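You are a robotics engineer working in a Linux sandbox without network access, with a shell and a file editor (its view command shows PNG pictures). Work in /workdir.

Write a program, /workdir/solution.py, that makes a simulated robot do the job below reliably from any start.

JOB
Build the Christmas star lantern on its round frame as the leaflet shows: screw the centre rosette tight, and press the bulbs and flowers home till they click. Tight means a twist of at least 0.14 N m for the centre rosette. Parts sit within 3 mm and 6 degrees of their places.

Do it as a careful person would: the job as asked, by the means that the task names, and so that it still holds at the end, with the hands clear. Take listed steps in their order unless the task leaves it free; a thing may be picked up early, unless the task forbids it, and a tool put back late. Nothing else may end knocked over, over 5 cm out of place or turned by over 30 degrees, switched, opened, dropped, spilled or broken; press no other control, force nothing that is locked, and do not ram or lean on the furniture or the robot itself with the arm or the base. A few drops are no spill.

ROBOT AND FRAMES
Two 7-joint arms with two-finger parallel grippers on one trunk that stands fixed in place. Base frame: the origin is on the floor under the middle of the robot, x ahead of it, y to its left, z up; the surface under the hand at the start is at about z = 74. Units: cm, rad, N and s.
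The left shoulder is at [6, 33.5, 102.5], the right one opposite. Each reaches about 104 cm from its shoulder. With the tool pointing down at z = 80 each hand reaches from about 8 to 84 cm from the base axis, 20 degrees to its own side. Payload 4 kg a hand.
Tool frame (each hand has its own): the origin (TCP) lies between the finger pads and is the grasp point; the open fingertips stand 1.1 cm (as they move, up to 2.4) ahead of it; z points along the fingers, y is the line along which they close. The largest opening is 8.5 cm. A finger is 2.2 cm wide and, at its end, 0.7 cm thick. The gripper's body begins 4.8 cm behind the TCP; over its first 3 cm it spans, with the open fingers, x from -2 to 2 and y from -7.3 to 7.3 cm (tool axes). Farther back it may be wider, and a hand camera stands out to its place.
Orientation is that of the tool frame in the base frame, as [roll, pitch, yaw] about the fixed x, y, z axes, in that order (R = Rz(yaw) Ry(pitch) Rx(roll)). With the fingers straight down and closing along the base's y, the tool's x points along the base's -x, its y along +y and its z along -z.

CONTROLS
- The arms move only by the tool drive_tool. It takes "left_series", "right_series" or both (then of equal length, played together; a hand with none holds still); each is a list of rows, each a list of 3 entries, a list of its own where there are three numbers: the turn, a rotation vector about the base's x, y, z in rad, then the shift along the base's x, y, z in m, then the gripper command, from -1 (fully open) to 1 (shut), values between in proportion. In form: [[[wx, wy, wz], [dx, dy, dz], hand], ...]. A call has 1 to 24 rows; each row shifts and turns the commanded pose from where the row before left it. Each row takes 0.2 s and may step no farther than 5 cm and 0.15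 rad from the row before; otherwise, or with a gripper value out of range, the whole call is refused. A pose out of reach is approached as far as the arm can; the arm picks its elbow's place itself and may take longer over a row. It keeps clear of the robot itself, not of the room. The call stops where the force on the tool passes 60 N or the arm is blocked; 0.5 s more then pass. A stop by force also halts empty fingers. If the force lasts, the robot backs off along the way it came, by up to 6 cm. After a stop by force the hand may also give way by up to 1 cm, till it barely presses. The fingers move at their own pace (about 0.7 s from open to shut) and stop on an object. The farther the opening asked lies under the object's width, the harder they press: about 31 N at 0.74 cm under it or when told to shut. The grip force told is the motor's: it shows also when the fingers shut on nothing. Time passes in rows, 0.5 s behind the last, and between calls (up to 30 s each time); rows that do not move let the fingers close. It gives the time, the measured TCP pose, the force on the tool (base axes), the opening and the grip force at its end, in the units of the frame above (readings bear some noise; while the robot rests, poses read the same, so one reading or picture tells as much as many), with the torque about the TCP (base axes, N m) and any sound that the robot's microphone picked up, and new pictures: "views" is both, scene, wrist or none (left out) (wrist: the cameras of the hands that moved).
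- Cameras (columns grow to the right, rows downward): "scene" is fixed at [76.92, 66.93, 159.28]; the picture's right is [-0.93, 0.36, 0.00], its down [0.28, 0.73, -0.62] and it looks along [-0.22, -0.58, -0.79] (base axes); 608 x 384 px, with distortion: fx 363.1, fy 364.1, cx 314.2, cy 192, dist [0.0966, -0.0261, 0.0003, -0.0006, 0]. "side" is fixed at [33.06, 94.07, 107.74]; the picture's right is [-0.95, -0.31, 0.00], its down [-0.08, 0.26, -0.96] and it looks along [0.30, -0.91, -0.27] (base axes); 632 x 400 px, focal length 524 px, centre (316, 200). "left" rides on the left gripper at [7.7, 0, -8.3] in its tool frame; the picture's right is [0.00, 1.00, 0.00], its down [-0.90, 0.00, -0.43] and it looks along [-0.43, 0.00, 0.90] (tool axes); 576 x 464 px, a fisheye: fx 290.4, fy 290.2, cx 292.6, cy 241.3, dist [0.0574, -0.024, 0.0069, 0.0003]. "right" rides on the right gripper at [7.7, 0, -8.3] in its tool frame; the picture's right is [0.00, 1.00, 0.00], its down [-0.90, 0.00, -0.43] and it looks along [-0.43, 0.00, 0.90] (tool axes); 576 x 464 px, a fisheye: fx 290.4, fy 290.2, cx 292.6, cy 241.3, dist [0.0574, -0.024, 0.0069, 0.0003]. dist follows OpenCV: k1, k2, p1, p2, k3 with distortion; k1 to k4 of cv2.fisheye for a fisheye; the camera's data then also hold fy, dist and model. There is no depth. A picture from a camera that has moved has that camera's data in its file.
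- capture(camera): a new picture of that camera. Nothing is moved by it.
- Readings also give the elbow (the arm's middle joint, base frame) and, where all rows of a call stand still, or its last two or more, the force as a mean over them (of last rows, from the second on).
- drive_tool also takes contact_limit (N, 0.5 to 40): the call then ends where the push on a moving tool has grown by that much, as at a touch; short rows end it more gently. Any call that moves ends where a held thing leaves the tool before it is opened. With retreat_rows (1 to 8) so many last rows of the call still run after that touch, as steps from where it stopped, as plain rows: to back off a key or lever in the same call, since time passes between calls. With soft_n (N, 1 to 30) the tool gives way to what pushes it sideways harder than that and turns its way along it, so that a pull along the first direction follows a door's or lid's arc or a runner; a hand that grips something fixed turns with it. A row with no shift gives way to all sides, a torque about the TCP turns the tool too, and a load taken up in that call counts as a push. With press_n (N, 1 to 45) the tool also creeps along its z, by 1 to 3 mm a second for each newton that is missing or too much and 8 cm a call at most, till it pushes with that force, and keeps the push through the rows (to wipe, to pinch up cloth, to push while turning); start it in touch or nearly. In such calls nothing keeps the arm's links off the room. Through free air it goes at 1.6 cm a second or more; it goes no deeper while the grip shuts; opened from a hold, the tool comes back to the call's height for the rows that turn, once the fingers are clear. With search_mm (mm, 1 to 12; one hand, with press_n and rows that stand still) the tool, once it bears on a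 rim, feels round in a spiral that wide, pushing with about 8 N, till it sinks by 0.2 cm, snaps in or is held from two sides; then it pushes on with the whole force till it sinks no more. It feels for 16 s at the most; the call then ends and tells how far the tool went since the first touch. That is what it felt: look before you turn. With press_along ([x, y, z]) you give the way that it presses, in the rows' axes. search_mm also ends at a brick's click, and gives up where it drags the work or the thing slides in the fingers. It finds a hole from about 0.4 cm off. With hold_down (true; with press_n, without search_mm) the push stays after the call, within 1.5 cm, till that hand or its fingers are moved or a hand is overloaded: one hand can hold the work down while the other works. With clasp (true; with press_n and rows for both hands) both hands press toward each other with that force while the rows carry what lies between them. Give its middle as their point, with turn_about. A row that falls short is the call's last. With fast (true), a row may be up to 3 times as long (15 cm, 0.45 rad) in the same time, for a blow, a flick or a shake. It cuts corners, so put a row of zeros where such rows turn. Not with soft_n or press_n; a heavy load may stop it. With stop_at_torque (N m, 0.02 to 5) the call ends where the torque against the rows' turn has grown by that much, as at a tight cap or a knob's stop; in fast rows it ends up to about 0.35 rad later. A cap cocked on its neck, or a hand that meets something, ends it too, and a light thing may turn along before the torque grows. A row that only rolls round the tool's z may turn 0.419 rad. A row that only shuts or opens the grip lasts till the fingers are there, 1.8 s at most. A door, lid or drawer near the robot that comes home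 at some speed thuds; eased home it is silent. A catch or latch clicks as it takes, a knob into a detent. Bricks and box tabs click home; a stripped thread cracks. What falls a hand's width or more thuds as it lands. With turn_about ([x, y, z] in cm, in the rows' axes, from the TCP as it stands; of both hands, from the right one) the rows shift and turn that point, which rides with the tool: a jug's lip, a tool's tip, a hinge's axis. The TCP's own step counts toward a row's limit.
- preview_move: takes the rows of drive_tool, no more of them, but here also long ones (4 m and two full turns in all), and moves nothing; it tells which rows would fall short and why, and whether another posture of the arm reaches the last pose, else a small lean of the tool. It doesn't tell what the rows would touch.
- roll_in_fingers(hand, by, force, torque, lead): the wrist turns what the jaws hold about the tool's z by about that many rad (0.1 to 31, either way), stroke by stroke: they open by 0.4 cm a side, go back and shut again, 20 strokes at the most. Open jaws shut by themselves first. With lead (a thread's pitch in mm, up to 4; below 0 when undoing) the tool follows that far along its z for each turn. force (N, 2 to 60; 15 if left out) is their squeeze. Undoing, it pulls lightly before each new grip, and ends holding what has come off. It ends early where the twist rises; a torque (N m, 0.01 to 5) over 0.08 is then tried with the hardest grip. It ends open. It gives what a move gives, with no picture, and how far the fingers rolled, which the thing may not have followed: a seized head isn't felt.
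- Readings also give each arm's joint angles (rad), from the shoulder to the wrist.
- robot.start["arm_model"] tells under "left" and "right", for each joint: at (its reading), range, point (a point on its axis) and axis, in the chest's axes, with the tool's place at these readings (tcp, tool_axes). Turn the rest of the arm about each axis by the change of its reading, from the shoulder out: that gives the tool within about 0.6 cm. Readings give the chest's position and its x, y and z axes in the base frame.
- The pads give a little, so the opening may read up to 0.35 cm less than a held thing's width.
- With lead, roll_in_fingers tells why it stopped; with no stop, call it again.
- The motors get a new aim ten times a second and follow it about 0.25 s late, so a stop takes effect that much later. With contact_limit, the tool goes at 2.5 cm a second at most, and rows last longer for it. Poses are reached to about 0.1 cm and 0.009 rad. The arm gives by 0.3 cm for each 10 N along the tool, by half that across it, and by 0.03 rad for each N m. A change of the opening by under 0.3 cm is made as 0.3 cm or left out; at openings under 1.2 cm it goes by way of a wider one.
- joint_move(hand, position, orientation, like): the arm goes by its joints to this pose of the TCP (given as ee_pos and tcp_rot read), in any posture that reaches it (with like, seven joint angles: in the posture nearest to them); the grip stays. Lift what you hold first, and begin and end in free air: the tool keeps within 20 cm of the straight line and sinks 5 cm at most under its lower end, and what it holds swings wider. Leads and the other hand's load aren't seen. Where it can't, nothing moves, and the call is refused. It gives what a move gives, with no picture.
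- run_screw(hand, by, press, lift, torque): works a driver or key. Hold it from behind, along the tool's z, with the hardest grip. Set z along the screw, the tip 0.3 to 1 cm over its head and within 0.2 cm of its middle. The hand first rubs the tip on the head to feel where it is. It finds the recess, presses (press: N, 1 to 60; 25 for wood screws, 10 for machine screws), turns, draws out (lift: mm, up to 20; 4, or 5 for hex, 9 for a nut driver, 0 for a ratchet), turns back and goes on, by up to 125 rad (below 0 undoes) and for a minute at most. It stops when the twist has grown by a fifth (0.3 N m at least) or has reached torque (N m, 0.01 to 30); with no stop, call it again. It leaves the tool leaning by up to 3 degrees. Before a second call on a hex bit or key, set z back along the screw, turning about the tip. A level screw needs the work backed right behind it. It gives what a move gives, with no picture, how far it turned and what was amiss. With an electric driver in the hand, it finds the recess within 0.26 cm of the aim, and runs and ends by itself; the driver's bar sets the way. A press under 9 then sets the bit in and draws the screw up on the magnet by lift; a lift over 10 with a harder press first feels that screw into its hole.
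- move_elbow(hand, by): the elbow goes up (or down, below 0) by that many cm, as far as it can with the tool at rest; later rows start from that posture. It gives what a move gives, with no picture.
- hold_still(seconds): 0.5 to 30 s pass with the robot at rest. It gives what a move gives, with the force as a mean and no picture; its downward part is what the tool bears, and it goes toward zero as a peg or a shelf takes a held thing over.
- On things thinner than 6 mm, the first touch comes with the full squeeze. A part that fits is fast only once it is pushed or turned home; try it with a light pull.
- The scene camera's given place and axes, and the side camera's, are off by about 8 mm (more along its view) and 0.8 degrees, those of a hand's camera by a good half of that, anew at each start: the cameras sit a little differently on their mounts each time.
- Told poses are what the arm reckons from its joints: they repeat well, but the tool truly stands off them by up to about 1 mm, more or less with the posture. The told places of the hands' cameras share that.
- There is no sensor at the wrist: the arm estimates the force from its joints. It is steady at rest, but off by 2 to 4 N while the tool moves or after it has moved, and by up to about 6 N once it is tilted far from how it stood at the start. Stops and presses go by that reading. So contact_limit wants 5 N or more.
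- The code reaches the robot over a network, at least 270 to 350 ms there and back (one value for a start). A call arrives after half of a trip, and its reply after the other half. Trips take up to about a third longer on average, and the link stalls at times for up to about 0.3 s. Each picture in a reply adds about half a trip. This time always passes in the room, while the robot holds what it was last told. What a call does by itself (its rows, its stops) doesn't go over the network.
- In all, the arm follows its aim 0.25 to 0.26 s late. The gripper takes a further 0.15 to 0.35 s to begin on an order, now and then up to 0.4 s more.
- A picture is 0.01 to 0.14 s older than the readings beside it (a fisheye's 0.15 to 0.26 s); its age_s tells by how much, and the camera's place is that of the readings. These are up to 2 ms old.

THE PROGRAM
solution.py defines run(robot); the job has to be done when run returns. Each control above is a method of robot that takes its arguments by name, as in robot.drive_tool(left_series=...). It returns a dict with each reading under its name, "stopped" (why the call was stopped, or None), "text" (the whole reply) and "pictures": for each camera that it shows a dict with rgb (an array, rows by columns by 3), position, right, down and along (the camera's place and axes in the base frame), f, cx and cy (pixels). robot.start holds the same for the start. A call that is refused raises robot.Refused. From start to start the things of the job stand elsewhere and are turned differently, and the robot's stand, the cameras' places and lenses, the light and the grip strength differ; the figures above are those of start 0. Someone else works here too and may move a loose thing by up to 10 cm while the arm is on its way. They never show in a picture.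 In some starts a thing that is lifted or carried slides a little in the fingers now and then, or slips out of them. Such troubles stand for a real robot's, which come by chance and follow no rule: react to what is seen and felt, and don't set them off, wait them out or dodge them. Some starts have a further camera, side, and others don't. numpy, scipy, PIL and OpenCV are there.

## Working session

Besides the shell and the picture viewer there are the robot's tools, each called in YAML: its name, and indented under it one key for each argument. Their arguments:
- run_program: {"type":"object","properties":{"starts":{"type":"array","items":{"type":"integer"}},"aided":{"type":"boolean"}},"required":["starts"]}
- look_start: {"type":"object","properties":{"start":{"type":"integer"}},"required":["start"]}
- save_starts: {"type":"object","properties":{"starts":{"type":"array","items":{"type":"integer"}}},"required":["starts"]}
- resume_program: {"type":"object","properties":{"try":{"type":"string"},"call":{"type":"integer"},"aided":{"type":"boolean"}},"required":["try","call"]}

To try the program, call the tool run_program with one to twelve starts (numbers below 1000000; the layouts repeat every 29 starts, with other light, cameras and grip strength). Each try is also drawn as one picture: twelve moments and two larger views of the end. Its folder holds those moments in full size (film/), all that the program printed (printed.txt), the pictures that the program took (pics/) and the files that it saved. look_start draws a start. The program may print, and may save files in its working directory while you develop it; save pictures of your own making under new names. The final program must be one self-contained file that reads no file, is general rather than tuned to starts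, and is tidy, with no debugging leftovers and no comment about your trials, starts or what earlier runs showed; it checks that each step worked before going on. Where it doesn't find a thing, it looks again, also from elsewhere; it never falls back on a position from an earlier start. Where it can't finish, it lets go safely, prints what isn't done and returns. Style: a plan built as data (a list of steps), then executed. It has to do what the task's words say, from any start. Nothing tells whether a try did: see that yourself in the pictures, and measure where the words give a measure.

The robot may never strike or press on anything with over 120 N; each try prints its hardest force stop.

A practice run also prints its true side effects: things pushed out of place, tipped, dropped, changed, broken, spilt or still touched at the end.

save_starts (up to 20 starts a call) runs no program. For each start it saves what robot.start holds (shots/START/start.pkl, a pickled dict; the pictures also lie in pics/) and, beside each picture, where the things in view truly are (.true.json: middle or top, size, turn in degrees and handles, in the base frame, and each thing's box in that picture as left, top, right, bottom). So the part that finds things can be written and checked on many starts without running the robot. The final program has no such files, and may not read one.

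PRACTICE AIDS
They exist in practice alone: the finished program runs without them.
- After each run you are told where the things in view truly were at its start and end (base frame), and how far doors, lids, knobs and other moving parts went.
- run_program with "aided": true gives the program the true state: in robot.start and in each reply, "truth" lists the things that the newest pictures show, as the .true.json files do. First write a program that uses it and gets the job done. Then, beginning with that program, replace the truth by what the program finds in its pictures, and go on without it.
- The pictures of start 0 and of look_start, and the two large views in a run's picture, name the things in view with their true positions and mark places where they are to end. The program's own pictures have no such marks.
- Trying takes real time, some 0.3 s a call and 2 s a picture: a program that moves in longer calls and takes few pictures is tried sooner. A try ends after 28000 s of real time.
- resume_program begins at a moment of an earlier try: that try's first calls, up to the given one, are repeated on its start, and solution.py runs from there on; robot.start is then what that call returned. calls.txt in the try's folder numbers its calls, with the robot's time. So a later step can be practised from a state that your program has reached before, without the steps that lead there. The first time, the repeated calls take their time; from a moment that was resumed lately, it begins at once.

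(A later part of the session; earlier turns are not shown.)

```bash
cd /workdir; cat dev/p4_job.py
```

```text
# ---------------------------------------------------------------- ways to take a part

SPARES = (1.4, 0.8)  # how much wider than a part the fingers open around it, the best first
DETOUR = 7.0  # the cost of setting a part aside to take it anew


@dataclass
class Grip:
    """One way to hold a part."""
    tool: np.ndarray  # in the part's axes
    width: float
    opening: float
    cost: float


@dataclass
class Choice:
    """A part, what stands around it, the grip for it, and where it must be set aside first, if so."""
    cost: float
    part: np.ndarray = None
    around: list = None
    grip: Grip = None
    aside: np.ndarray = None


def gripping(kind, waist, turn, tilt):
    """The tool's pose in the axes of a part that it holds."""
    (x, width), lean = waist, np.radians(tilt)
    T = tool_pose([x, 0, kind.middle], turn, tilt)
    beyond = (kind.middle - kind.low - 1.1 * abs(np.sin(lean))) / np.cos(lean)
    return shifted(T, (beyond - fingertips(width)) * T[:3, 2])


@lru_cache(maxsize=None)
def grips(kind):
    """All ways to hold a part, the best first."""
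    return sorted((Grip(gripping(kind, waist, turn, tilt), waist[1], waist[1] + spare, 0.8 * i + 0.4 * j + k)
                   for i, waist in enumerate(kind.waists) for j, tilt in enumerate(kind.tilts)
                   for k, spare in enumerate(SPARES) for turn in kind.turns), key=lambda grip: grip.cost)


def footprint(solid):
    """The sides of a convex solid as seen from above, and its top."""
    return ConvexHull(solid[:, :2]).equations, solid[:, 2].max()


def crowding(points, around):
    """A cost for how near some points, coming straight down, get to the footprints around."""
    gaps = [np.max(points[:, :2] @ sides[:, :2].T + sides[:, 2], 1)[points[:, 2] < top + 0.1] for sides, top in around]
    gap = np.min(np.hstack(gaps), initial=0.5)
    return 8 * (0.5 - gap) + 10 * (gap < 0.1)


def same_fingers(A, B):
    """Whether two poses of the tool put the fingers in about the same places."""
    return apart(A, B) < 0.8 and abs(A[:3, 1] @ B[:3, 1]) > 0.94


# ---------------------------------------------------------------- the job

TABLE = 74.0  # a first guess; the pictures refine it
SNUG = 0.07  # N m at which the rosette has come down, and the loose frame does not yet turn along
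TWIST = 0.6  # N m that it must then bear: 0.14 counts as tight, and the arm's estimate is rough
HOLD = 14  # N with which the frame is held against the table meanwhile
PITCH = 1.0  # mm
LEAFLET = 19.0  # what shows this far beyond the frame's middle is only a picture on the leaflet
ATTEMPTS = 6

# How a part is pressed till it clicks: the force, the manner, and the least gap to its seat at which
# that is of use. Below it, the part has slid up in the fingers, which would only bear on the frame.
PRESSES = ((18, {"soft_n": 3}, -1.0), (25, {"soft_n": 3}, -0.2), (9, {"search_mm": 6}, 0.25), (32, {"soft_n": 3}, -0.2))

# Sights of the frame that tell how a camera sits on its mount: distance, turn, roll.
SIGHTS = ((25, 0, 30), (23, 55, 0), (25, 0, -30), (23, -55, 0))
# Where a hand looks for parts: cm ahead of the frame and out to its own side.
LOOKOUTS = ((-2, 30), (0, 0), (8, 32), (-14, 30), (-2, 46), (0, 15), (-20, 5), (12, 12))


class Builder:
    """Knows where the frame is and what is on it, and does the steps of the plan."""

    def __init__(self, robot):
        self.robot = robot
        self.hands = {side: Hand(robot, side) for side in ("left", "right")}
        self.frame = None
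        self.table = TABLE
        self.fitted = set()  # (kind, slot) pairs
        self.tries = Counter()  # how often a part has been brought to each such seat
        self.vacated = {kind: [] for kind in KINDS}  # the poses in which the taken parts stood
        self.blocked = []  # poses of the tool with which a part could not be taken
        self.screwed = False  # whether the rosette's thread may have caught
        self.lead = None  # where to look first for a part that has gone astray

    # ---- the hands

    def park(self, hand):
        if not hand.parked:
            hand.swing(tool_pose([38, 42 * hand.outward, self.table + 24], 15 * hand.outward, 0), self.table + 16)
            hand.parked = True

    def use(self, side):
        """One hand works at a time; the other waits at its own side."""
        self.park(self.hands["right" if side == "left" else "left"])
        return self.hands[side]

    def loaded(self):
        return next((hand for hand in self.hands.values() if hand.load), None)

    def look_at(self, hand, spot, *sight):
        T = hand.lookout(np.asarray(spot, float), *sight)
        if T is None:
            return None
        tallest = self.table + (6.5 if self.tries[BULB, 0] else 5.3)
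        hand.swing(T, tallest + 2.5 + SAG + (3 if hand.load else 0))
        return hand.look()

    # ---- the frame

    def find_frame(self, hand):
        """Looks for the frame from where it was last seen, and then from all along the table."""
        spots = [(60, y * hand.outward, self.table) for y in (10, -10, 30)]
        about = 0.0
        if self.frame is not None:
            spots, about = [self.frame[:3, 3]] + spots, yaw_of(self.frame)
        for spot in spots:
            view = self.look_at(hand, spot, 32)
            if view and hand.load:
                view.hide(carry(hand.part, hand.load.kind.body))
            match = view and spot_frame(view, self.table, self.fitted, about)
            if match:
                self.frame = match.pose
                note("frame", self.frame, support=match.support)
                return view
        raise Setback("the frame was not found")

    def follow_frame(self, hand, view):
        """Refits the frame to a view that shows enough of it. If it is not about where it was, it is looked for."""
        match = fit([view], frame_patches(self.fitted), self.frame, [1, 1, 0.1, 0, 0, 3], 0.8, 2)
        note("follow", match.pose, support=match.support, seen=match.seen, moved=change_from(self.frame, match.pose))
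        if match.seen < 0.3:
            return
        if match.support < 0.5:
            self.find_frame(hand)
            raise Setback("the frame was not where it had been")
        self.frame = shifted(match.pose, (self.table + FRAME_HEIGHT - match.pose[2, 3]) * UP)

    def look_over(self, hand, spot, distance):
        """Looks down on a spot of the frame, and refits the frame to that view."""
        view = self.look_at(hand, spot, distance)
        if view is None:
            raise Setback("the frame is out of reach")
        self.follow_frame(hand, view)
        return view

    def calibrate(self, side):
        """Finds how a hand's camera sits on its mount, from sights of the frame all round."""
        hand = self.use(side)
        patches = frame_patches(self.fitted)
        views = [self.find_frame(hand)] + [self.look_at(hand, self.frame[:3, 3], *sight) for sight in SIGHTS]
        views = [view for view in views if view]

        def misfit(values):
            frame, misses = nudged(self.frame, values[6:] * [1, 1, 1, 0, 0, 1]), []
            for view, (points, pixels, normals) in marks:
                view.set_mount(values[:6])
                misses.append(np.sum((view.project(carry(frame, points)) - pixels) * normals, 1))
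            return np.hstack([*misses, values * np.repeat([2.0, 0.1], 6)])

        for search in (1.6, 0.3, 0.0):
            matches = [fit([view], patches, self.frame, [1, 1, 1, 1, 1, 2], search, 2) for view in views]
            marks = [(view, match.marks) for view, match in zip(views, matches) if match.support > 0.55]
            if len(marks) < 4:
                raise Setback("the frame was not seen well enough")
            solved = least_squares(misfit, np.r_[hand.mount, np.zeros(6)], loss="soft_l1", f_scale=0.5)
            error = np.median(np.abs(misfit(solved.x)))
            if error > 1.0:
                raise Setback("the sights of the frame do not agree")
            hand.mount, self.frame = solved.x[:6], nudged(self.frame, solved.x[6:] * [1, 1, 1, 0, 0, 1])
            for view in views:
                view.set_mount(hand.mount)
        note("calibrate", self.frame, mount=hand.mount, error=error, support=[m.support for m in matches])
        self.table = self.frame[2, 3] - FRAME_HEIGHT

    def seat(self, kind, slot):
        return self.frame @ kind.place(slot)

    # ---- finding and taking a part

    def loose_parts(self, view):
        """The kind and pose of each loose part in a view, beside the frame or dropped on it."""
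        for kind, slot in self.fitted:
            view.hide(carry(self.seat(kind, slot), circle(*kind.heart)))
        loose = []
        for kind in (kind for kind in KINDS if any((kind, slot) not in self.fitted for slot in range(kind.count))):
            parts = [T for T in spot_parts(view, kind, self.table + kind.stands)
                     if apart(T, self.frame) > FRAME_RADIUS and T[0, 3] < self.frame[0, 3] + LEAFLET]
            if kind is not BULB:
                known = parts + [self.seat(kind, slot) for fitted, slot in self.fitted if fitted is kind]
                parts += [T for T in spot_parts(view, kind, self.table + FRAME_HEIGHT + 0.5)
                          if apart(T, self.frame) < FRAME_RADIUS + 1 and all(apart(T, A) > 1.5 for A in known)]
            for part in parts:
                view.hide(carry(part, kind.body if kind is ROSETTE else circle(*kind.heart)))
                loose.append((kind, part))
        return loose

    def around(self, loose):
        """The footprints of all that stands on the frame and of some loose parts."""
        solids = [carry(self.frame, solid) for solid in frame_solids(self.fitted)]
        solids += [carry(part, kind.body) for kind, part in loose]
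        solids += [carry(part, RACK) for kind, part in loose if kind is BULB]
        return [footprint(solid) for solid in solids]

    def choose(self, hand, kind, slot, part, around):
        """The best way to take a part and bring it to its seat, or else to a free place."""
        goals = [(0.0, self.seat(kind, slot), None)]
        goals += [(DETOUR, place, place) for place in self.vacated[kind]
                  if apart(place, part) > 4 and not crowding(carry(place, kind.body), around)]
        best = Choice(np.inf)
        for grip in grips(kind):
            tool, fingers = part @ grip.tool, finger_points(grip.opening)
            cost = grip.cost + hand.effort(tool) + 6 * sum(same_fingers(tool, T) for T in self.blocked)
            if cost < best.cost:
                cost += crowding(carry(tool, fingers), around)
            for extra, place, aside in goals:
                if cost + extra < best.cost:
                    there = hand.bringing(kind, np.linalg.inv(grip.tool), place)
                    total = cost + extra + hand.effort(there) + crowding(carry(there, fingers), around)
                    if total < best.cost:
                        best = Choice(total, part, around, grip, aside)
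        return best

    def search(self, kind, slot):
        """Looks for loose parts of a kind, from one place after another; gives a hand and its choice."""
        for side in sorted(self.hands, key=lambda name: name != kind.hand):
            hand = self.use(side)
            spots = [self.frame[:3, 3] + [ahead, out * hand.outward, 0] for ahead, out in LOOKOUTS]
            for spot in spots if self.lead is None else [self.lead] + spots:
                view = self.look_at(hand, [*spot[:2], self.table], 26)
                loose = self.loose_parts(view) if view else []
                choices = [self.choose(hand, kind, slot, part, self.around(loose[:k] + loose[k + 1:]))
                           for k, (found, part) in enumerate(loose) if found is kind]
                note("spotted " + " ".join(f"{k.name[:6]}{_fmt(T[:3, 3])}l{lean_of(T):.0f}" for k, T in loose if k is kind), cost=[c.cost for c in choices], others=len(loose) - len(choices))
                choices = [choice for choice in choices if choice.grip]
                if choices:
                    # A part that has dropped onto the frame is in the way there, so it comes first.
                    return hand, min(choices, key=lambda c: (apart(c.part, self.frame) > FRAME_RADIUS, c.cost))
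                self.lead = next((part[:3, 3] for found, part in loose if found is kind), self.lead)
        raise Setback(f"no loose {kind.name} was found within reach")

    def measure(self, hand, kind, part, grip):
        """Looks at a part from two sides on the way down to it, and gives its exact pose."""
        views, hearts, level = [], [], self.table + kind.stands
        for _ in range(2):
            tool = part @ grip.tool
            heading = tool_angles(tool)[0]
            if views:
                above = shifted(tool, 4.5 * UP - 1.5 * toward(heading))
                hand.go(shifted(above, 2.5 * UP), above)
            else:
                beside = [shifted(tool, 7 * UP + 9.5 * toward(heading + turn)) for turn in (180, 130, -130)]
                hand.travel(min(beside, key=hand.effort), self.table + 10)
            views.append(hand.look())
            match = fit_part(views[-1:], kind, part, level, 1.2)
            note("near", match.pose, support=match.support, seen=match.seen, shares=match.shares)
            if not still_there(match):
                raise Setback(f"the {kind.name} is no longer where it was seen")
            part = match.pose
            hearts.append(carry(part, kind.heart[1] * UP))
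        heart = crossing([view.eye for view in views], hearts)
        note("crossed", shifted(part, heart - hearts[-1]), over_level=heart[2] - kind.heart[1] - level)
        return fit_part(views, kind, shifted(part, heart - hearts[-1]), level).pose

    def grasp(self, hand, kind, slot, choice):
        """Shuts the fingers on a chosen part, and gives the choice as it was made from close by."""
        hand.asked = choice.grip.opening
        part = self.measure(hand, kind, choice.part, choice.grip)
        choice = self.choose(hand, kind, slot, part, choice.around)
        if not choice.grip:
            raise Setback(f"the {kind.name} is out of reach")
        grip = choice.grip
        goal, hand.asked = part @ grip.tool, grip.opening
        hand.travel(shifted(goal, 3 * UP), goal[2, 3] + 4.5)
        if not hand.feel(goal, 0.5) and hand.tool[2, 3] > goal[2, 3] + 0.4:
            raise Setback(f"something is in the fingers' way at the {kind.name}")
        match = fit([hand.look()], kind.patches, part, [1, 1, 0, 0, 0, 3], 0.8)
        note("last", match.pose, support=match.support, seen=match.seen, shares=match.shares, moved=change_from(part, match.pose))
        if not still_there(match) or apart(match.pose, part) > 0.6:
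            raise Setback(f"the {kind.name} is not between the fingers")
        held = np.linalg.inv(hand.tool) @ part
        hand.shut()
        note("shut", part, opening=hand.opening, width=grip.width, cost=choice.cost, off=change_from(goal, hand.tool)[:3], tilt=tool_angles(goal))
        if abs(hand.opening - grip.width) > 0.7:
            raise Setback(f"the fingers missed the {kind.name}")
        hand.load = Load(kind, held, grip.width, grip.opening)
        return choice

    def take(self, kind, slot):
        hand, choice = self.search(kind, slot)
        self.lead = choice.part[:3, 3]
        try:
            choice = self.grasp(hand, kind, slot, choice)
        except Setback:
            self.blocked.append(choice.part @ choice.grip.tool)
            raise
        self.lead = None
        if apart(choice.part, self.frame) > FRAME_RADIUS + 3 and lean_of(choice.part) < 1:
            self.vacated[kind].append(choice.part)
        hand.rise(self.table + kind.carried - choice.part[2, 3])
        if choice.aside is not None:
            self.set_down(hand, choice.aside)
            raise Setback(f"the {kind.name} was hemmed in, and is now set aside")
        return hand

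    def set_down(self, hand, place):
        """Puts the held part on a place where one of its kind has stood."""
        kind = hand.load.kind
        goal = hand.bringing(kind, hand.load.pose, place)
        hand.travel(shifted(goal, 2.5 * UP), goal[2, 3] + self.table + kind.carried - place[2, 3])
        hand.feel(shifted(goal, -0.3 * UP))
        if kind is BULB and hand.tool[2, 3] > goal[2, 3] + 0.3:
            hand.press(9, search_mm=8)
        self.vacated[kind] = [T for T in self.vacated[kind] if apart(T, place) > 4]
        self.lead = place[:3, 3]
        self.let_go(hand)

    def let_go(self, hand):
        behind = shifted(hand.tool, 7 * UP - 5 * toward(tool_angles(hand.tool)[0]))
        hand.open(hand.load.opening)
        hand.rise(7)
        hand.go(behind)

    # ---- fitting it

    def follow_held(self, hand, view):
        """Refits the held part, which may have slid in the fingers, and then masks it in the view."""
        load = hand.load
        between_pads = np.ptp(load.kind.body[:, 1]) < load.width + 0.5
        match = fit_part([View(view.picture, hand.mount) if between_pads else view],
                         load.kind, hand.part, hand.part[2, 3], 0.8)
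        note("held", match.pose, support=match.support, seen=match.seen, shares=match.shares, moved=change_from(hand.part, match.pose), opening=hand.opening)
        if convincing(load.kind, match):
            load.pose = np.linalg.inv(hand.tool) @ match.pose
        view.hide(carry(hand.part, load.kind.body))

    def insert(self, hand, slot):
        """Brings the held part onto its seat, and presses it there if it is one that clicks."""
        load, kind = hand.load, hand.load.kind
        seat = self.seat(kind, slot)
        spin = np.linalg.inv(seat) @ hand.bringing(kind, load.pose, seat) @ load.pose

        def over(height):
            return shifted(self.seat(kind, slot) @ spin, height * UP) @ np.linalg.inv(load.pose)

        def gap():
            return hand.part[2, 3] - seat[2, 3]

        high = self.table + kind.carried - seat[2, 3]
        hand.travel(shifted(over(high), -6 * toward(tool_angles(over(high))[0])), over(high)[2, 3])
        view = hand.look()
        self.follow_held(hand, view)
        self.follow_frame(hand, view)
        hand.go(over(high), over(kind.post + 1.1))
        view = hand.look()
        self.follow_held(hand, view)
        self.follow_frame(hand, view)
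        hand.go(over(kind.post + 0.9))
        self.tries[kind, slot] += 1
        span = min(1 + 3 * self.tries[kind, slot], 9)
        hand.clicked = False
        hand.feel(over(-0.25), 0.25)
        note("felt", hand.part, gap=gap(), hand=hand)
        if gap() > kind.travel + 0.3:
            hand.press(9, search_mm=span)
            note("searched", hand.part, gap=gap(), hand=hand)
        if not kind.clicks:
            if gap() > kind.travel + 0.4:
                raise Setback(f"the {kind.name} did not find its seat")
            return
        for force, manner, least in PRESSES:
            if not hand.clicked and gap() > least:
                hand.press(force, **manner)
                note("pressed", hand.part, gap=gap(), hand=hand)
        if not hand.clicked and gap() > 0.05:
            raise Setback(f"the {kind.name} did not find its seat")

    def sits(self, view, kind, slot):
        """Whether a view shows a part flat on its seat. The list of fitted parts is kept to that."""
        seat = shifted(self.seat(kind, slot), kind.travel / 2 * UP)
        guess = seat if kind is POINT else turned_to_suit(view, kind, seat)
        match = fit([view], kind.patches, guess, [1, 1, 0, 0, 0, 8 * bool(kind.period)], 0.3)
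        note("sits", match.pose, support=match.support, seen=match.seen, shares=match.shares, off=change_from(seat, match.pose)[:3])
        shown = match.seen > 0.5 and match.support > (0.55 if kind is BULB else 0.4)
        if shown and close(match.pose, guess, 0.3, 5 if kind is POINT else 180):
            self.fitted.add((kind, slot))
        else:
            self.fitted.discard((kind, slot))
        return (kind, slot) in self.fitted

    def looks_seated(self, kind, slot):
        between = (self.seat(kind, slot)[:3, 3] + self.frame[:3, 3]) / 2
        return self.sits(self.look_over(self.use(kind.hand), between, 21), kind, slot)

    def push_home(self, kind, slot):
        """Presses a part that stands on its seat with the shut fingertips."""
        top = carry(self.seat(kind, slot), kind.body[:, 2].max() * UP)
        ways = [(hand, tilt, tool_pose(top, hand.facing(top), tilt))
                for hand in self.hands.values() for tilt in (0, 7, 14, 21)]
        ways = [(hand, tilt, shifted(T, -fingertips(0) * T[:3, 2])) for hand, tilt, T in ways]
        hand, _, goal = min(ways, key=lambda way: way[0].effort(way[2]) + way[1] / 14 + 2 * way[0].parked)
        self.use(hand.side).shut()
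        hand.travel(shifted(goal, 2.5 * UP), self.table + 12)
        hand.clicked = False
        hand.feel(shifted(goal, -0.3 * UP), 0.25)
        for force in (18, 25, 32):
            if not hand.clicked:
                hand.press(force)
                note("pushed", hand.tool, gap=hand.tool[2, 3] - goal[2, 3], hand=hand)
        home = hand.clicked or abs(hand.tool[2, 3] - goal[2, 3]) < 0.35
        hand.rise(8)
        hand.open(WIDEST)
        if not home:
            raise Setback(f"the {kind.name} did not go home")

    def mount(self, kind, slot):
        """Takes a part and fits it. After a setback it goes on from where things stand."""
        hand, tries = self.loaded(), self.tries[kind, slot]
        if hand and tries == 2 and kind is not BULB and self.vacated[kind]:
            self.set_down(hand, self.vacated[kind][-1])
            hand = None
        elif not hand and tries and self.looks_seated(kind, slot):
            return self.push_home(kind, slot) if kind.clicks else None
        hand = hand or self.take(kind, slot)
        self.insert(hand, slot)
        self.let_go(hand)
        view = hand.look()
        self.fitted.add((kind, slot))
        self.follow_frame(hand, view)
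        if not self.sits(view, kind, slot):
            self.lead = self.seat(kind, slot)[:3, 3]
            raise Setback(f"the {kind.name} does not sit right")
        if kind.clicks and not hand.clicked:
            self.push_home(kind, slot)

    def inspect(self, side, *kinds):
        """Looks over the fitted parts of some kinds, and fits anew what has come off."""
        hand = self.loaded() or self.use(side)
        if not hand.load:
            hand.open(WIDEST)
        view = self.look_over(hand, self.frame[:3, 3], 25)
        for kind, slot in [seat for seat in self.tries if seat[0] in kinds and not self.sits(view, *seat)]:
            self.lead = self.seat(kind, slot)[:3, 3]
            self.mount(kind, slot)

    def tighten(self):
        """Screws the rosette down with whichever hand can stand upright over it."""
        def upright(hand):
            turn = hand.facing(self.frame[:3, 3]) - yaw_of(self.frame)
            return shifted(self.seat(ROSETTE, 0) @ gripping(ROSETTE, ROSETTE.waists[0], turn, 0), 0.25 * UP)

        side = min(self.hands.values(), key=lambda hand: hand.effort(upright(hand))).side
        hand = self.use(side)
        if self.screwed:
            self.look_over(hand, self.frame[:3, 3], 25)
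        else:
            self.inspect(side, ROSETTE)
            self.use(side)
        hand.asked = opening = ROSETTE.waists[0][1] + 1.7
        hand.travel(shifted(upright(hand), 3 * UP), self.table + 10)
        if not hand.feel(upright(hand), 0.5):
            raise Setback("something is in the fingers' way at the rosette")
        self.screwed = True
        for _ in range(9):
            snug = hand.roll(SNUG, PITCH)
            note("roll", hand.tool, hand=hand)
            if snug:
                hand.go(upright(hand))
                hand.shut()
                hand.press(HOLD, soft_n=3)
                tight = any(hand.twist(TWIST, HOLD) and hand.twist(TWIST, HOLD) for _ in range(4))
                hand.open(opening)
                if tight:
                    hand.rise(8)
                    return
        raise Setback("the rosette does not tighten")

    def put_back(self):
        hand = self.loaded()
        if hand:
            kind = hand.load.kind
            free = pose([self.frame[0, 3] - FRAME_RADIUS - 4, 20 * hand.outward, self.table], yaw_of(hand.part))
            self.set_down(hand, self.vacated[kind][-1] if self.vacated[kind] else free)

    def clear_hands(self):
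        for hand in self.hands.values():
            self.park(hand)

    # ---- when things go wrong

    def recover(self, setback):
        """Gets the hands back into free air."""
        for hand in self.hands.values():
            if isinstance(setback, Slip) and hand.load:
                self.lead = hand.part[:3, 3]
                hand.open(hand.load.opening)
            elif not hand.load and hand.asked == 0:
                hand.open(hand.opening + SPARES[0])
            if not hand.parked:
                hand.rise(max(self.table + 12 - hand.tool[2, 3], 0))

    def attempt(self, title, action, *arguments):
        """Does a step, several times if need be; tells whether it got done."""
        for _ in range(ATTEMPTS):
            try:
                action(self, *arguments)
            except (Setback, self.robot.Refused) as setback:
                print(f"{title}: {setback}")
                with suppress(Setback, self.robot.Refused):
                    self.recover(setback)
                if "no loose" in str(setback) and _ > 0: return False  #D
            else:
                print("done:", title)
                return True
        return False


PLAN = [
    ("set the left camera", Builder.calibrate, "left"),
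    ("set the right camera", Builder.calibrate, "right"),
    *[(f"lay star point {slot + 1}", Builder.mount, POINT, slot) for slot in range(5)],
    ("check the star", Builder.inspect, "left", POINT),
    ("set the rosette on its stud", Builder.mount, ROSETTE, 0),
    ("screw the rosette tight", Builder.tighten),
    *[(f"press flower {slot + 1} home", Builder.mount, FLOWER, slot) for slot in range(5)],
    *[(f"press bulb {slot + 1} home", Builder.mount, BULB, slot) for slot in range(5)],
    ("check the lantern", Builder.inspect, "right", FLOWER, BULB),
    ("take the hands away", Builder.clear_hands),
]


def run(robot):
    builder = Builder(robot)
    for number, step in enumerate(PLAN):
        if not builder.attempt(*step):
            builder.attempt("put back what is held", Builder.put_back)
            builder.attempt(*PLAN[-1])
            print("not done:", "; ".join(title for title, *_ in PLAN[number:]))
            return
```

```bash
cd /workdir; cat dev/p1_vision.py dev/p2_things.py
```

```text
"""Builds the star lantern: five points, the centre rosette, five flowers and five bulbs.

Lengths are in cm and angles in degrees. A pose is a 4 x 4 matrix in the base frame. Every part
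has its origin in the middle of its foot, on the axis of the hole or stem that it is fitted by.
"""
import re
from collections import Counter
from contextlib import suppress
from dataclasses import dataclass, replace
from functools import lru_cache

import cv2
import numpy as np
from scipy import ndimage
from scipy.optimize import least_squares
from scipy.spatial import ConvexHull
from scipy.spatial.transform import Rotation

# ---------------------------------------------------------------- geometry

UP = np.array([0.0, 0.0, 1.0])


def toward(angle):
    """Level unit vector(s) at an angle from the base's x."""
    a = np.radians(angle)
    return np.stack([np.cos(a), np.sin(a), np.zeros_like(a)], -1)


def bearing(v):
    return float(np.degrees(np.arctan2(v[1], v[0])))


def wrap(angle, period=360.0):
    return (angle + period / 2) % period - period / 2


def pose(place=(0, 0, 0), yaw=0.0, pitch=0.0):
    T = np.eye(4)
    T[:3, :3] = Rotation.from_euler("yz", [pitch, yaw], degrees=True).as_matrix()
    T[:3, 3] = place
    return T


def nudged(T, change):
    """T, shifted by change[:3] and turned about its origin by the rotation vector change[3:]."""
    T = T.copy()
    T[:3, :3] = Rotation.from_rotvec(change[3:], degrees=True).as_matrix() @ T[:3, :3]
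    T[:3, 3] += change[:3]
    return T


def shifted(T, shift):
    return nudged(T, np.r_[shift, 0, 0, 0])


def carry(T, points):
    return np.asarray(points, float) @ T[:3, :3].T + T[:3, 3]


def yaw_of(T):
    return bearing(T[:3, 0])


def lean_of(T):
    return float(np.degrees(np.arccos(np.clip(T[2, 2], -1, 1))))


def apart(A, B):
    """Level distance between two poses."""
    return float(np.linalg.norm(A[:2, 3] - B[:2, 3]))


def crossing(eyes, points):
    """The point nearest to the rays from some eyes through a point each."""
    across = [np.eye(3) - np.outer(ray, ray) / (ray @ ray) for ray in np.subtract(points, eyes)]
    return np.linalg.solve(sum(across), sum(A @ eye for A, eye in zip(across, eyes)))


def circle(radius, z, x=0.0, n=24):
    return radius * toward(np.arange(n) * 360 / n) + [x, 0, z]


def lathe(*profile):
    """Points on a body of revolution, given as (radius, height) pairs."""
    return np.vstack([circle(radius, z) for radius, z in profile])


def mirrored(z, *half):
    """Polygon that is symmetric about x, from the corners of its left half."""
    corners = list(half) + [(x, -y) for x, y in half[::-1] if y]
    return np.array([(x, y, z) for x, y in corners], float)


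def petals(count, outer, tip, z):
    """Scalloped outline with a round petal of radius tip on the x axis."""
    arc = tip * toward(np.linspace(-60, 60, 7)) + [outer - tip, 0, z]
    return np.vstack([carry(pose(yaw=360 * k / count), arc) for k in range(count)])


def spaced(corners, step):
    """Evenly spaced points along a closed line, and the line's direction at each."""
    loop = np.vstack([corners, corners[:1]])
    run = np.r_[0, np.cumsum(np.linalg.norm(np.diff(loop, axis=0), axis=1))]
    n = max(12, int(run[-1] / step))
    at = (np.arange(n) + 0.5) * run[-1] / n

    def point(s):
        return np.stack([np.interp(s % run[-1], run, loop[:, k]) for k in range(3)], -1)

    along = point(at + 0.05) - point(at - 0.05)
    return point(at), along / np.linalg.norm(along, axis=1, keepdims=True)


# ---------------------------------------------------------------- pictures

# Weights on red, green, blue and amber that are high inside a patch and fall off across its edge.
YELLOW = (1.0, 0.0, -1.0, 0.0)
GOLD = (0.0, 1.0, -1.0, 0.0)
RED = (1.0, -1.0, 0.0, 0.0)
GREEN = (-1.0, 1.0, 0.0, 0.0)
PALE = (0.0, 0.5, 0.5, 0.0)
DARK = (-0.33, -0.34, -0.33, 0.0)
AMBER = (0.5, 0.0, -0.5, 1.0)


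def tone(rgb, light, weights):
    """The weighted colour as a share of the light there; amber stays the same even in deep shade."""
    amber = 0.5 * (rgb[..., 1] - rgb[..., 2]) / (rgb[..., 1] + rgb[..., 2] + 12)
    weights = np.asarray(weights)
    return np.sum(rgb * weights[..., :3], -1) / (light + 20) + amber * weights[..., 3]


@dataclass
class Patch:
    """A coloured patch of a thing: a flat outline, or the silhouette of a convex solid."""
    points: np.ndarray
    colour: tuple
    solid: bool = False
    step: float = 0.2

    def moved(self, T):
        return replace(self, points=carry(T, self.points))


class View:
    """A hand camera's picture, with the camera's place corrected for how it sits on its mount."""

    def __init__(self, picture, mount):
        self.picture = picture
        self.rgb = cv2.GaussianBlur(np.asarray(picture["rgb"], np.float32), (0, 0), 0.7)
        self.focal = np.array([picture["f"], picture["fy"]])
        self.centre = np.array([picture["cx"], picture["cy"]])
        self.clear = np.ones(self.rgb.shape[:2], np.uint8)
        self.set_mount(mount)

    def set_mount(self, mount):
        told = np.array([self.picture[k] for k in ("right", "down", "along")], float).T
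        self.eye = self.picture["position"] + told @ mount[:3]
        self.axes = told @ Rotation.from_rotvec(mount[3:], degrees=True).as_matrix()

    def project(self, points):
        d = (points - self.eye) @ self.axes
        radius = np.hypot(d[..., 0], d[..., 1]) + 1e-9
        angle = np.minimum(np.arctan2(radius, d[..., 2]), 1.6)
        bent = angle * np.polyval([*self.picture["dist"][::-1], 1.0], angle ** 2)
        return d[..., :2] * (bent / radius)[..., None] * self.focal + self.centre

    def hide(self, solid):
        """Marks what a convex solid covers as not to be used."""
        hull = cv2.convexHull(self.project(solid).astype(np.int32))
        cv2.fillConvexPoly(self.clear, hull, 0)

    def sample(self, pixels):
        """Colours at a grid of pixels, and whether each shows the scene."""
        u, v = pixels.astype(np.float32).transpose(2, 0, 1)
        seen = cv2.remap(self.clear, u, v, cv2.INTER_NEAREST) > 0
        seen &= np.linalg.norm((pixels - self.centre) / self.focal, axis=-1) < 1.08
        return cv2.remap(self.rgb, u, v, cv2.INTER_LINEAR), seen

    def from_above(self, centre, half, cell):
        """The level plane through centre as a map: its points, their colours, which are seen."""
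        steps = np.arange(-half, half + cell / 2, cell)
        points = np.stack(np.broadcast_arrays(steps[:, None], steps[None, :], 0.0), -1) + centre
        return (points, *self.sample(self.project(points)))

    def outline(self, patch):
        """Points along a patch's edge as seen from here, and the outward normals in the picture."""
        corners = patch.points
        if patch.solid:
            rays = corners - self.eye
            ahead = rays.mean(0) / np.linalg.norm(rays.mean(0))
            across = np.linalg.svd(ahead[None])[2][1:]
            flat = rays @ across.T / (rays @ ahead)[:, None]
            corners = corners[cv2.convexHull(flat.astype(np.float32), returnPoints=False)[:, 0]]
        points, along = spaced(corners, patch.step)
        pixels = self.project(points)
        normals = (self.project(points + 0.02 * along) - pixels)[:, ::-1] * [1, -1]
        normals /= np.linalg.norm(normals, axis=1, keepdims=True) + 1e-9
        return points, normals * np.sign(np.sum((pixels - pixels.mean(0)) * normals))


class Edges:
    """How strongly a view shows the expected edge at and beside each point of some patches."""

    def __init__(self, view, patches, reach):
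        outlines = [view.outline(patch) for patch in patches]
        self.view = view
        self.points = np.vstack([points for points, _ in outlines])
        self.normals = np.vstack([normals for _, normals in outlines])
        self.owner = np.repeat(np.arange(len(patches)), [len(points) for points, _ in outlines])
        self.pixels = view.project(self.points)
        self.offsets = np.arange(-reach, reach + 0.25, 0.5)
        wider = np.arange(-reach - 1, reach + 1.25, 0.5)
        rgb, seen = view.sample(self.pixels[:, None] + wider[:, None] * self.normals[:, None])
        colours = np.array([patch.colour for patch in patches])[self.owner, None]
        light = ndimage.uniform_filter1d(rgb.max(2), 17, axis=1, mode="nearest")[:, 2:-2]
        fall = tone(rgb[:, :-4], light, colours) - tone(rgb[:, 4:], light, colours)
        self.strength = fall * (seen[:, :-4] & seen[:, 4:])
        self.seen = seen[:, len(wider) // 2]

    def nearest(self, spread):
        """Offset of the best edge near each point, in pixels, and its weight from 0 to 1."""
        s = self.strength
        peak = np.zeros(s.shape, bool)
        peak[:, 1:-1] = (s[:, 1:-1] >= s[:, :-2]) & (s[:, 1:-1] > s[:, 2:])
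        best = np.argmax(peak * s * np.exp(-0.5 * (self.offsets / spread) ** 2), axis=1)
        rows, k = np.arange(len(s)), np.clip(best, 1, s.shape[1] - 2)
        left, top, right = s[rows, k - 1], s[rows, k], s[rows, k + 1]
        fine = np.clip(0.25 * (right - left) / np.maximum(2 * top - left - right, 1e-6), -0.25, 0.25)
        return self.offsets[k] + fine, np.clip((top - 0.03) / 0.08, 0, 1) * peak[rows, best]

    def slopes(self, origin):
        """How far each point moves along its normal for each of the six changes of a pose."""
        arms = self.points - origin
        moves = [np.broadcast_to(axis, arms.shape) for axis in np.eye(3)]
        moves += [np.radians(np.cross(axis, arms)) for axis in np.eye(3)]
        return np.stack([np.sum((self.view.project(self.points + 0.01 * move) - self.pixels)
                                * self.normals, 1) / 0.01 for move in moves], 1)

    def votes(self, shifts):
        """Mean edge strength for each row of shifts along the normals."""
        k = np.clip(np.rint((shifts - self.offsets[0]) * 2).astype(int), 0, len(self.offsets) - 1)
        return np.clip(self.strength, -0.05, 0.2)[np.arange(len(self.points)), k].mean(1)


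@dataclass
class Match:
    """A pose fitted to pictures, and how well the last of them bears it out."""
    pose: np.ndarray
    support: float  # share of the outline in view that lies on an edge
    seen: float  # share of the outline that is in view
    shares: np.ndarray  # for each patch, the share of its outline that lies on an edge
    marks: tuple  # the points that lie on an edge (thing's axes), the edge's pixels and normals


def glance(view, patches, T):
    """A quick, rough score for a thing lying near the pose T."""
    edges = Edges(view, [patch.moved(T) for patch in patches], 3)
    return np.clip(edges.strength.max(1), 0, 0.25).mean()


def fit(views, patches, guess, slack, search=0.0, twist=0.0):
    """Fits a thing's patches to one or more views.

    slack says how far each of the six pose values may be expected to stray from the guess;
    search (cm) and twist (degrees) span a level search in the last view that is made first.
    """
    T = guess
    if search:
        scale = views[-1].focal[0] / np.linalg.norm(T[:3, 3] - views[-1].eye)
        edges = Edges(views[-1], [p.moved(T) for p in patches], np.ceil(1.5 * search * scale) + 6)
        steps = np.linspace(-search, search, 2 * int(np.clip(search * scale / 1.5, 2, 10)) + 1)
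        turns = np.linspace(-twist, twist, 2 * int(np.ceil(twist / 2)) + 1)
        changes = np.stack(np.meshgrid(steps, steps, 0, 0, 0, turns), -1).reshape(-1, 6)
        T = nudged(T, changes[np.argmax(edges.votes(changes @ edges.slopes(T[:3, 3]).T))])
    prior = np.diag(np.r_[1 / np.maximum(slack, 1e-4), 2.0] ** 2)
    for spread in (5.0, 3.5, 2.5, 2.0, 2.0):
        placed = [patch.moved(T) for patch in patches]
        edges = [Edges(view, placed, np.ceil(2 * spread)) for view in views]
        offset, weight = np.hstack([e.nearest(spread) for e in edges])
        # A seventh value lets all edges swell or shrink together, as blur and glare make them.
        slopes = np.c_[np.vstack([e.slopes(T[:3, 3]) for e in edges]), np.ones(len(offset))]
        turned = Rotation.from_matrix(T[:3, :3] @ guess[:3, :3].T).as_rotvec(degrees=True)
        strayed = np.r_[T[:3, 3] - guess[:3, 3], turned, 0]
        change = np.zeros(7)
        for _ in range(4):
            w = 0.25 * weight / (1 + ((offset - slopes @ change) / (0.4 * spread)) ** 2)
            change = np.linalg.solve(slopes.T @ (slopes * w[:, None]) + prior,
                                     slopes.T @ (w * offset) - prior @ strayed)
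        before, T = T, nudged(T, change[:6])
    last, n = edges[-1], len(edges[-1].points)
    on = ((weight > 0.3) & (np.abs(offset - slopes @ change) < 1.3))[-n:]
    marks = (carry(np.linalg.inv(before), last.points[on]),
             (last.pixels + offset[-n:, None] * last.normals)[on], last.normals[on])
    return Match(T, on.sum() / max(last.seen.sum(), 1), last.seen.mean(),
                 np.bincount(last.owner, on) / np.bincount(last.owner), marks)


def ring_mean(values, seen, inner, outer, cell):
    """For each cell of a map, the mean over a ring around it and the share of the ring in view."""
    n = int(np.ceil(outer / cell))
    radius = cell * np.hypot(*np.mgrid[-n:n + 1, -n:n + 1])
    ring = ((radius >= inner) & (radius <= outer)).astype(np.float32)
    total, share = (cv2.filter2D(np.float32(v), -1, ring / ring.sum(), borderType=cv2.BORDER_CONSTANT)
                    for v in (values * seen, seen))
    return total / np.maximum(share, 1e-3), share


def peaks(score, least, gap, most):
    """The cells of a map at its highest peaks; gap is in cells."""
    cells = zip(*np.nonzero((score == ndimage.maximum_filter(score, 2 * gap + 1)) & (score > least)))
    return sorted(cells, key=lambda at: -score[at])[:most]


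# ---------------------------------------------------------------- the lantern kit

FRAME_HEIGHT = 1.4  # the frame's face above the table
FRAME_RADIUS = 14.8
TRAY_HEIGHT = 0.6
SOCKET_RING, PIN_RING, PEG_RING = 6.6, 10.2, 10.8
THICKNESS = 1.6  # of a star point


@dataclass(eq=False)
class Kind:
    """What one kind of part looks like, how it is held and where it goes on the frame."""
    name: str
    hand: str
    patches: list  # the first is the round heart by which the part is spotted
    heart: tuple  # its radius and height
    vivid: float  # the least tone of its colour
    body: np.ndarray  # convex hull
    period: float  # the turn after which it looks the same; 0 if it is round
    waists: tuple  # where along its x the pads may lie and how wide it is there, the best first
    middle: float  # the height at which the fingers' middle line crosses the waist
    low: float  # the fingers' lowest corner above its foot
    turns: np.ndarray  # headings of the tool, from its x, with which the pads lie well
    tilts: tuple  # leans of the tool with which it may be held, the best first
    ring: float  # its seats: distance from the frame's middle, first bearing, height of the foot
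    first: float
    seat: float
    post: float  # its foot above the seat when it just meets the post or socket
    travel: float  # what is left of that once it has slid on freely
    count: int = 5
    clicks: bool = False
    stands: float = TRAY_HEIGHT  # its foot above the table, where it is laid out
    carried: float = 6.0  # its foot above the table, to pass over all that is there by then

    def place(self, slot):
        """Its pose on the frame, in the frame's axes."""
        angle = self.first + 72.0 * slot
        return pose(self.ring * toward(angle) + self.seat * UP, angle)


def point_face(z):
    return spaced(mirrored(z, (7.3, 0.27), (-2.2, 2.92), (-4.92, 0.97)), 0.5)[0]


POINT = Kind(
    "star point", "left",
    [Patch(circle(0.78, THICKNESS), DARK, step=0.15),
     Patch(circle(0.32, THICKNESS, PIN_RING - SOCKET_RING), DARK, step=0.15),
     Patch(mirrored(THICKNESS, (3.11, 0), (-1.77, 1.73), (-3.93, 0)), PALE, step=0.25),
     Patch(mirrored(THICKNESS, (7.21, 0.18), (-2.18, 2.78), (-4.83, 0.88)), RED, step=0.4)],
    heart=(0.8, THICKNESS), vivid=-0.6, body=np.vstack([point_face(0), point_face(THICKNESS)]), period=360,
    waists=((1.1, 4.7), (0.2, 5.2), (2.4, 3.95), (-0.5, 5.55), (3.7, 3.25), (-2.2, 5.85)),
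    middle=1.0, low=0.35, turns=np.array([0, 180]), tilts=(15, 22, 30, 5),
    ring=SOCKET_RING, first=0, seat=0.0, post=THICKNESS, travel=0.0)
ROSETTE = Kind(
    "centre rosette", "right",
    [Patch(circle(1.13, 2.02), RED, step=0.12), Patch(petals(10, 2.69, 0.7, 2.0), GOLD)],
    heart=(1.13, 2.0), vivid=0.2, body=lathe((2.7, 0), (2.7, 2.1)), period=36,
    waists=((0, 5.3),), middle=1.3, low=0.4, turns=np.arange(0, 360, 18), tilts=(20, 27, 34, 10),
    ring=0.0, first=0, seat=THICKNESS, post=1.2, travel=0.4, count=1)
FLOWER = Kind(
    "flower", "right",
    [Patch(circle(0.94, 1.56), YELLOW, step=0.12), Patch(petals(8, 2.07, 0.64, 1.55), GREEN)],
    heart=(0.95, 1.55), vivid=0.2, body=lathe((2.2, 0), (2.2, 1.8)), period=45,
    waists=((0, 4.3),), middle=1.0, low=0.35, turns=np.arange(0, 360, 22.5), tilts=(22, 28, 34, 12),
    ring=PEG_RING, first=36, seat=0.0, post=0.75, travel=0.15, clicks=True)
BULB = Kind(
    "bulb", "right",
    [Patch(lathe((0.75, 2.1), (1.0, 3.15), (0.78, 3.8), (0.4, 4.25), (0.25, 4.5)), AMBER, True, 0.12)],
    heart=(1.0, 3.1), vivid=0.4, body=lathe((0.3, 0), (0.9, 1.0), (1.05, 3.1), (0.4, 4.5)), period=0,
    waists=((0, 2.0),), middle=2.7, low=1.5, turns=np.arange(0, 360, 15), tilts=(20, 27, 34, 10),
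    ring=SOCKET_RING, first=0, seat=0.6, post=1.0, travel=0.15, clicks=True,
    stands=TRAY_HEIGHT + 0.2, carried=7.3)
KINDS = (POINT, ROSETTE, FLOWER, BULB)

RACK = lathe((2.4, 0), (2.4, 1.0))  # the stretch of the rack around one bulb
BOSS = Patch(lathe((1.17, 0), (1.17, 1.4)), YELLOW, True)
PIN = Patch(lathe((0.25, 0), (0.25, 0.72), (0.1, 0.92)) + [PIN_RING - SOCKET_RING, 0, 0], YELLOW, True, 0.15)
PEG = Patch(lathe((0.35, 0), (0.35, 0.55), (0.3, 0.6)), YELLOW, True, 0.15)
SOCKET = Patch(circle(0.43, 1.5), DARK, step=0.12)


def frame_patches(fitted):
    """What there is to see of the frame, given the (kind, slot) pairs that are on it."""
    patches = [replace(ROSETTE.patches[0].moved(ROSETTE.place(0)), step=0.4)
               if (ROSETTE, 0) in fitted else BOSS]
    for slot in range(5):
        arm = replace(POINT.patches[2], step=0.7) if (POINT, slot) in fitted else PIN
        gap = replace(FLOWER.patches[0], step=0.3) if (FLOWER, slot) in fitted else PEG
        patches += [arm.moved(POINT.place(slot)), gap.moved(FLOWER.place(slot))]
        if (BULB, slot) not in fitted:
            patches.append(SOCKET.moved(POINT.place(slot)))
    return patches


def frame_solids(fitted):
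    """Convex pieces of all that stands on the frame, in its axes."""
    solids = [BOSS.points, lathe((0.3, 0), (0.3, 2.8))]
    for slot in range(5):
        solids += [carry(POINT.place(slot), PIN.points), carry(FLOWER.place(slot), PEG.points),
                   carry(POINT.place(slot), lathe((0.75, 0), (0.75, THICKNESS)))]
    return solids + [carry(kind.place(slot), kind.body) for kind, slot in fitted]


def spot_frame(view, table, fitted, about=0.0):
    """Looks for the frame anywhere in a view: first its pale disc, then what stands on it."""
    cell = 0.4
    below = np.r_[view.eye[:2] + 25 * view.axes[:2, 2], table + FRAME_HEIGHT]
    points, rgb, seen = view.from_above(below, 48, cell)
    pale = np.minimum(rgb[..., 2] / (rgb[..., 0] + 10), 1.0)
    inside, share = ring_mean(pale, seen, FRAME_RADIUS - 2.5, FRAME_RADIUS - 0.5, cell)
    outside, _ = ring_mean(pale, seen, FRAME_RADIUS + 0.3, FRAME_RADIUS + 2.3, cell)
    patches = frame_patches(fitted)
    for centre in (points[at] for at in peaks((inside - outside) * share, 0.04, 10, 3)):
        yaws = sorted(about + np.arange(-36, 36, 3.0), key=lambda a: -glance(view, patches, pose(centre, a)))
        fits = [fit([view], patches, pose(centre, yaw), [2, 2, 1.5, 0, 0, 5], 1.5, 3) for yaw in yaws[:4]]
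        match = max(fits, key=lambda m: m.support)
        if match.support > 0.6 and match.seen > 0.4:
            return match
    return None


def convincing(kind, match):
    """Whether a match is surely a part of this kind."""
    return match.seen > 0.6 and (match.support > (0.66 if kind is BULB else 0.58) or match.shares[0] > 0.85)


def still_there(match):
    """Whether a match bears out a part that was seen at that place just before."""
    return match.seen > 0.5 and match.support > 0.3


def turned_to_suit(view, kind, T):
    """The pose T, turned about the part's axis to where the view bears it out best."""
    turns = np.arange(0, kind.period or 1, min(9, kind.period / 6) or 1)
    return max((T @ pose(yaw=turn) for turn in turns), key=lambda A: glance(view, kind.patches, A))


def fit_part(views, kind, guess, level, search=0.0):
    """Fits a part in any pose near a guess. It is taken to be upright, and to have its foot at the
    given level, unless the views speak clearly against that."""
    turn = 8 if kind.period else 0
    rise = 0.6 if kind.period or len(views) > 1 else 0  # one view of a bulb does not tell its height
    free = fit(views, kind.patches, guess, [1, 1, rise, turn, turn, turn], search, turn / 2)
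    if free.support < 0.3:
        return free
    free = fit(views, kind.patches, free.pose, [1, 1, rise, turn, turn, turn])
    heart = kind.heart[1] * UP
    T = pose(carry(free.pose, heart) - heart, yaw_of(free.pose))
    upright = fit(views, kind.patches, T, [1, 1, rise, 0, 0, turn])
    if lean_of(free.pose) > 6.5 and free.support > upright.support + 0.1:
        return free
    drop = level - upright.pose[2, 3]
    if abs(drop) > 0.3:
        return upright
    return fit(views, kind.patches, shifted(upright.pose, drop * UP), [1, 1, 0, 0, 0, turn])


def spot_parts(view, kind, level):
    """The poses of all parts of a kind that a view shows right side up, with their foot near a level."""
    cell, (radius, height) = 0.15, kind.heart
    points, rgb, seen = view.from_above(np.r_[view.eye[:2] + 20 * view.axes[:2, 2], level + height], 26, cell)
    colour = tone(rgb, ring_mean(rgb.max(2), seen, 0, radius + 0.6, cell)[0], kind.patches[0].colour)
    inside, share = ring_mean(colour, seen, 0, radius - 0.15, cell)
    outside, _ = ring_mean(colour, seen, radius + 0.15, radius + 0.6, cell)
    glare = ring_mean(rgb.min(2), seen, radius + 0.15, radius + 0.6, cell)[0] > 175
    found = []
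    for at in peaks((inside - outside) * (share > 0.9) * (inside > kind.vivid), 0.15, 8, 12):
        guess = turned_to_suit(view, kind, pose(points[at] - height * UP))
        match = fit_part([view], kind, guess, level, 0.3)
        whole = match.shares[-1] > 0.5 or kind is FLOWER and glare[at]
        if whole and convincing(kind, match) and all(apart(match.pose, T) > 1.5 for T in found):
            found.append(match.pose)
    return found
```

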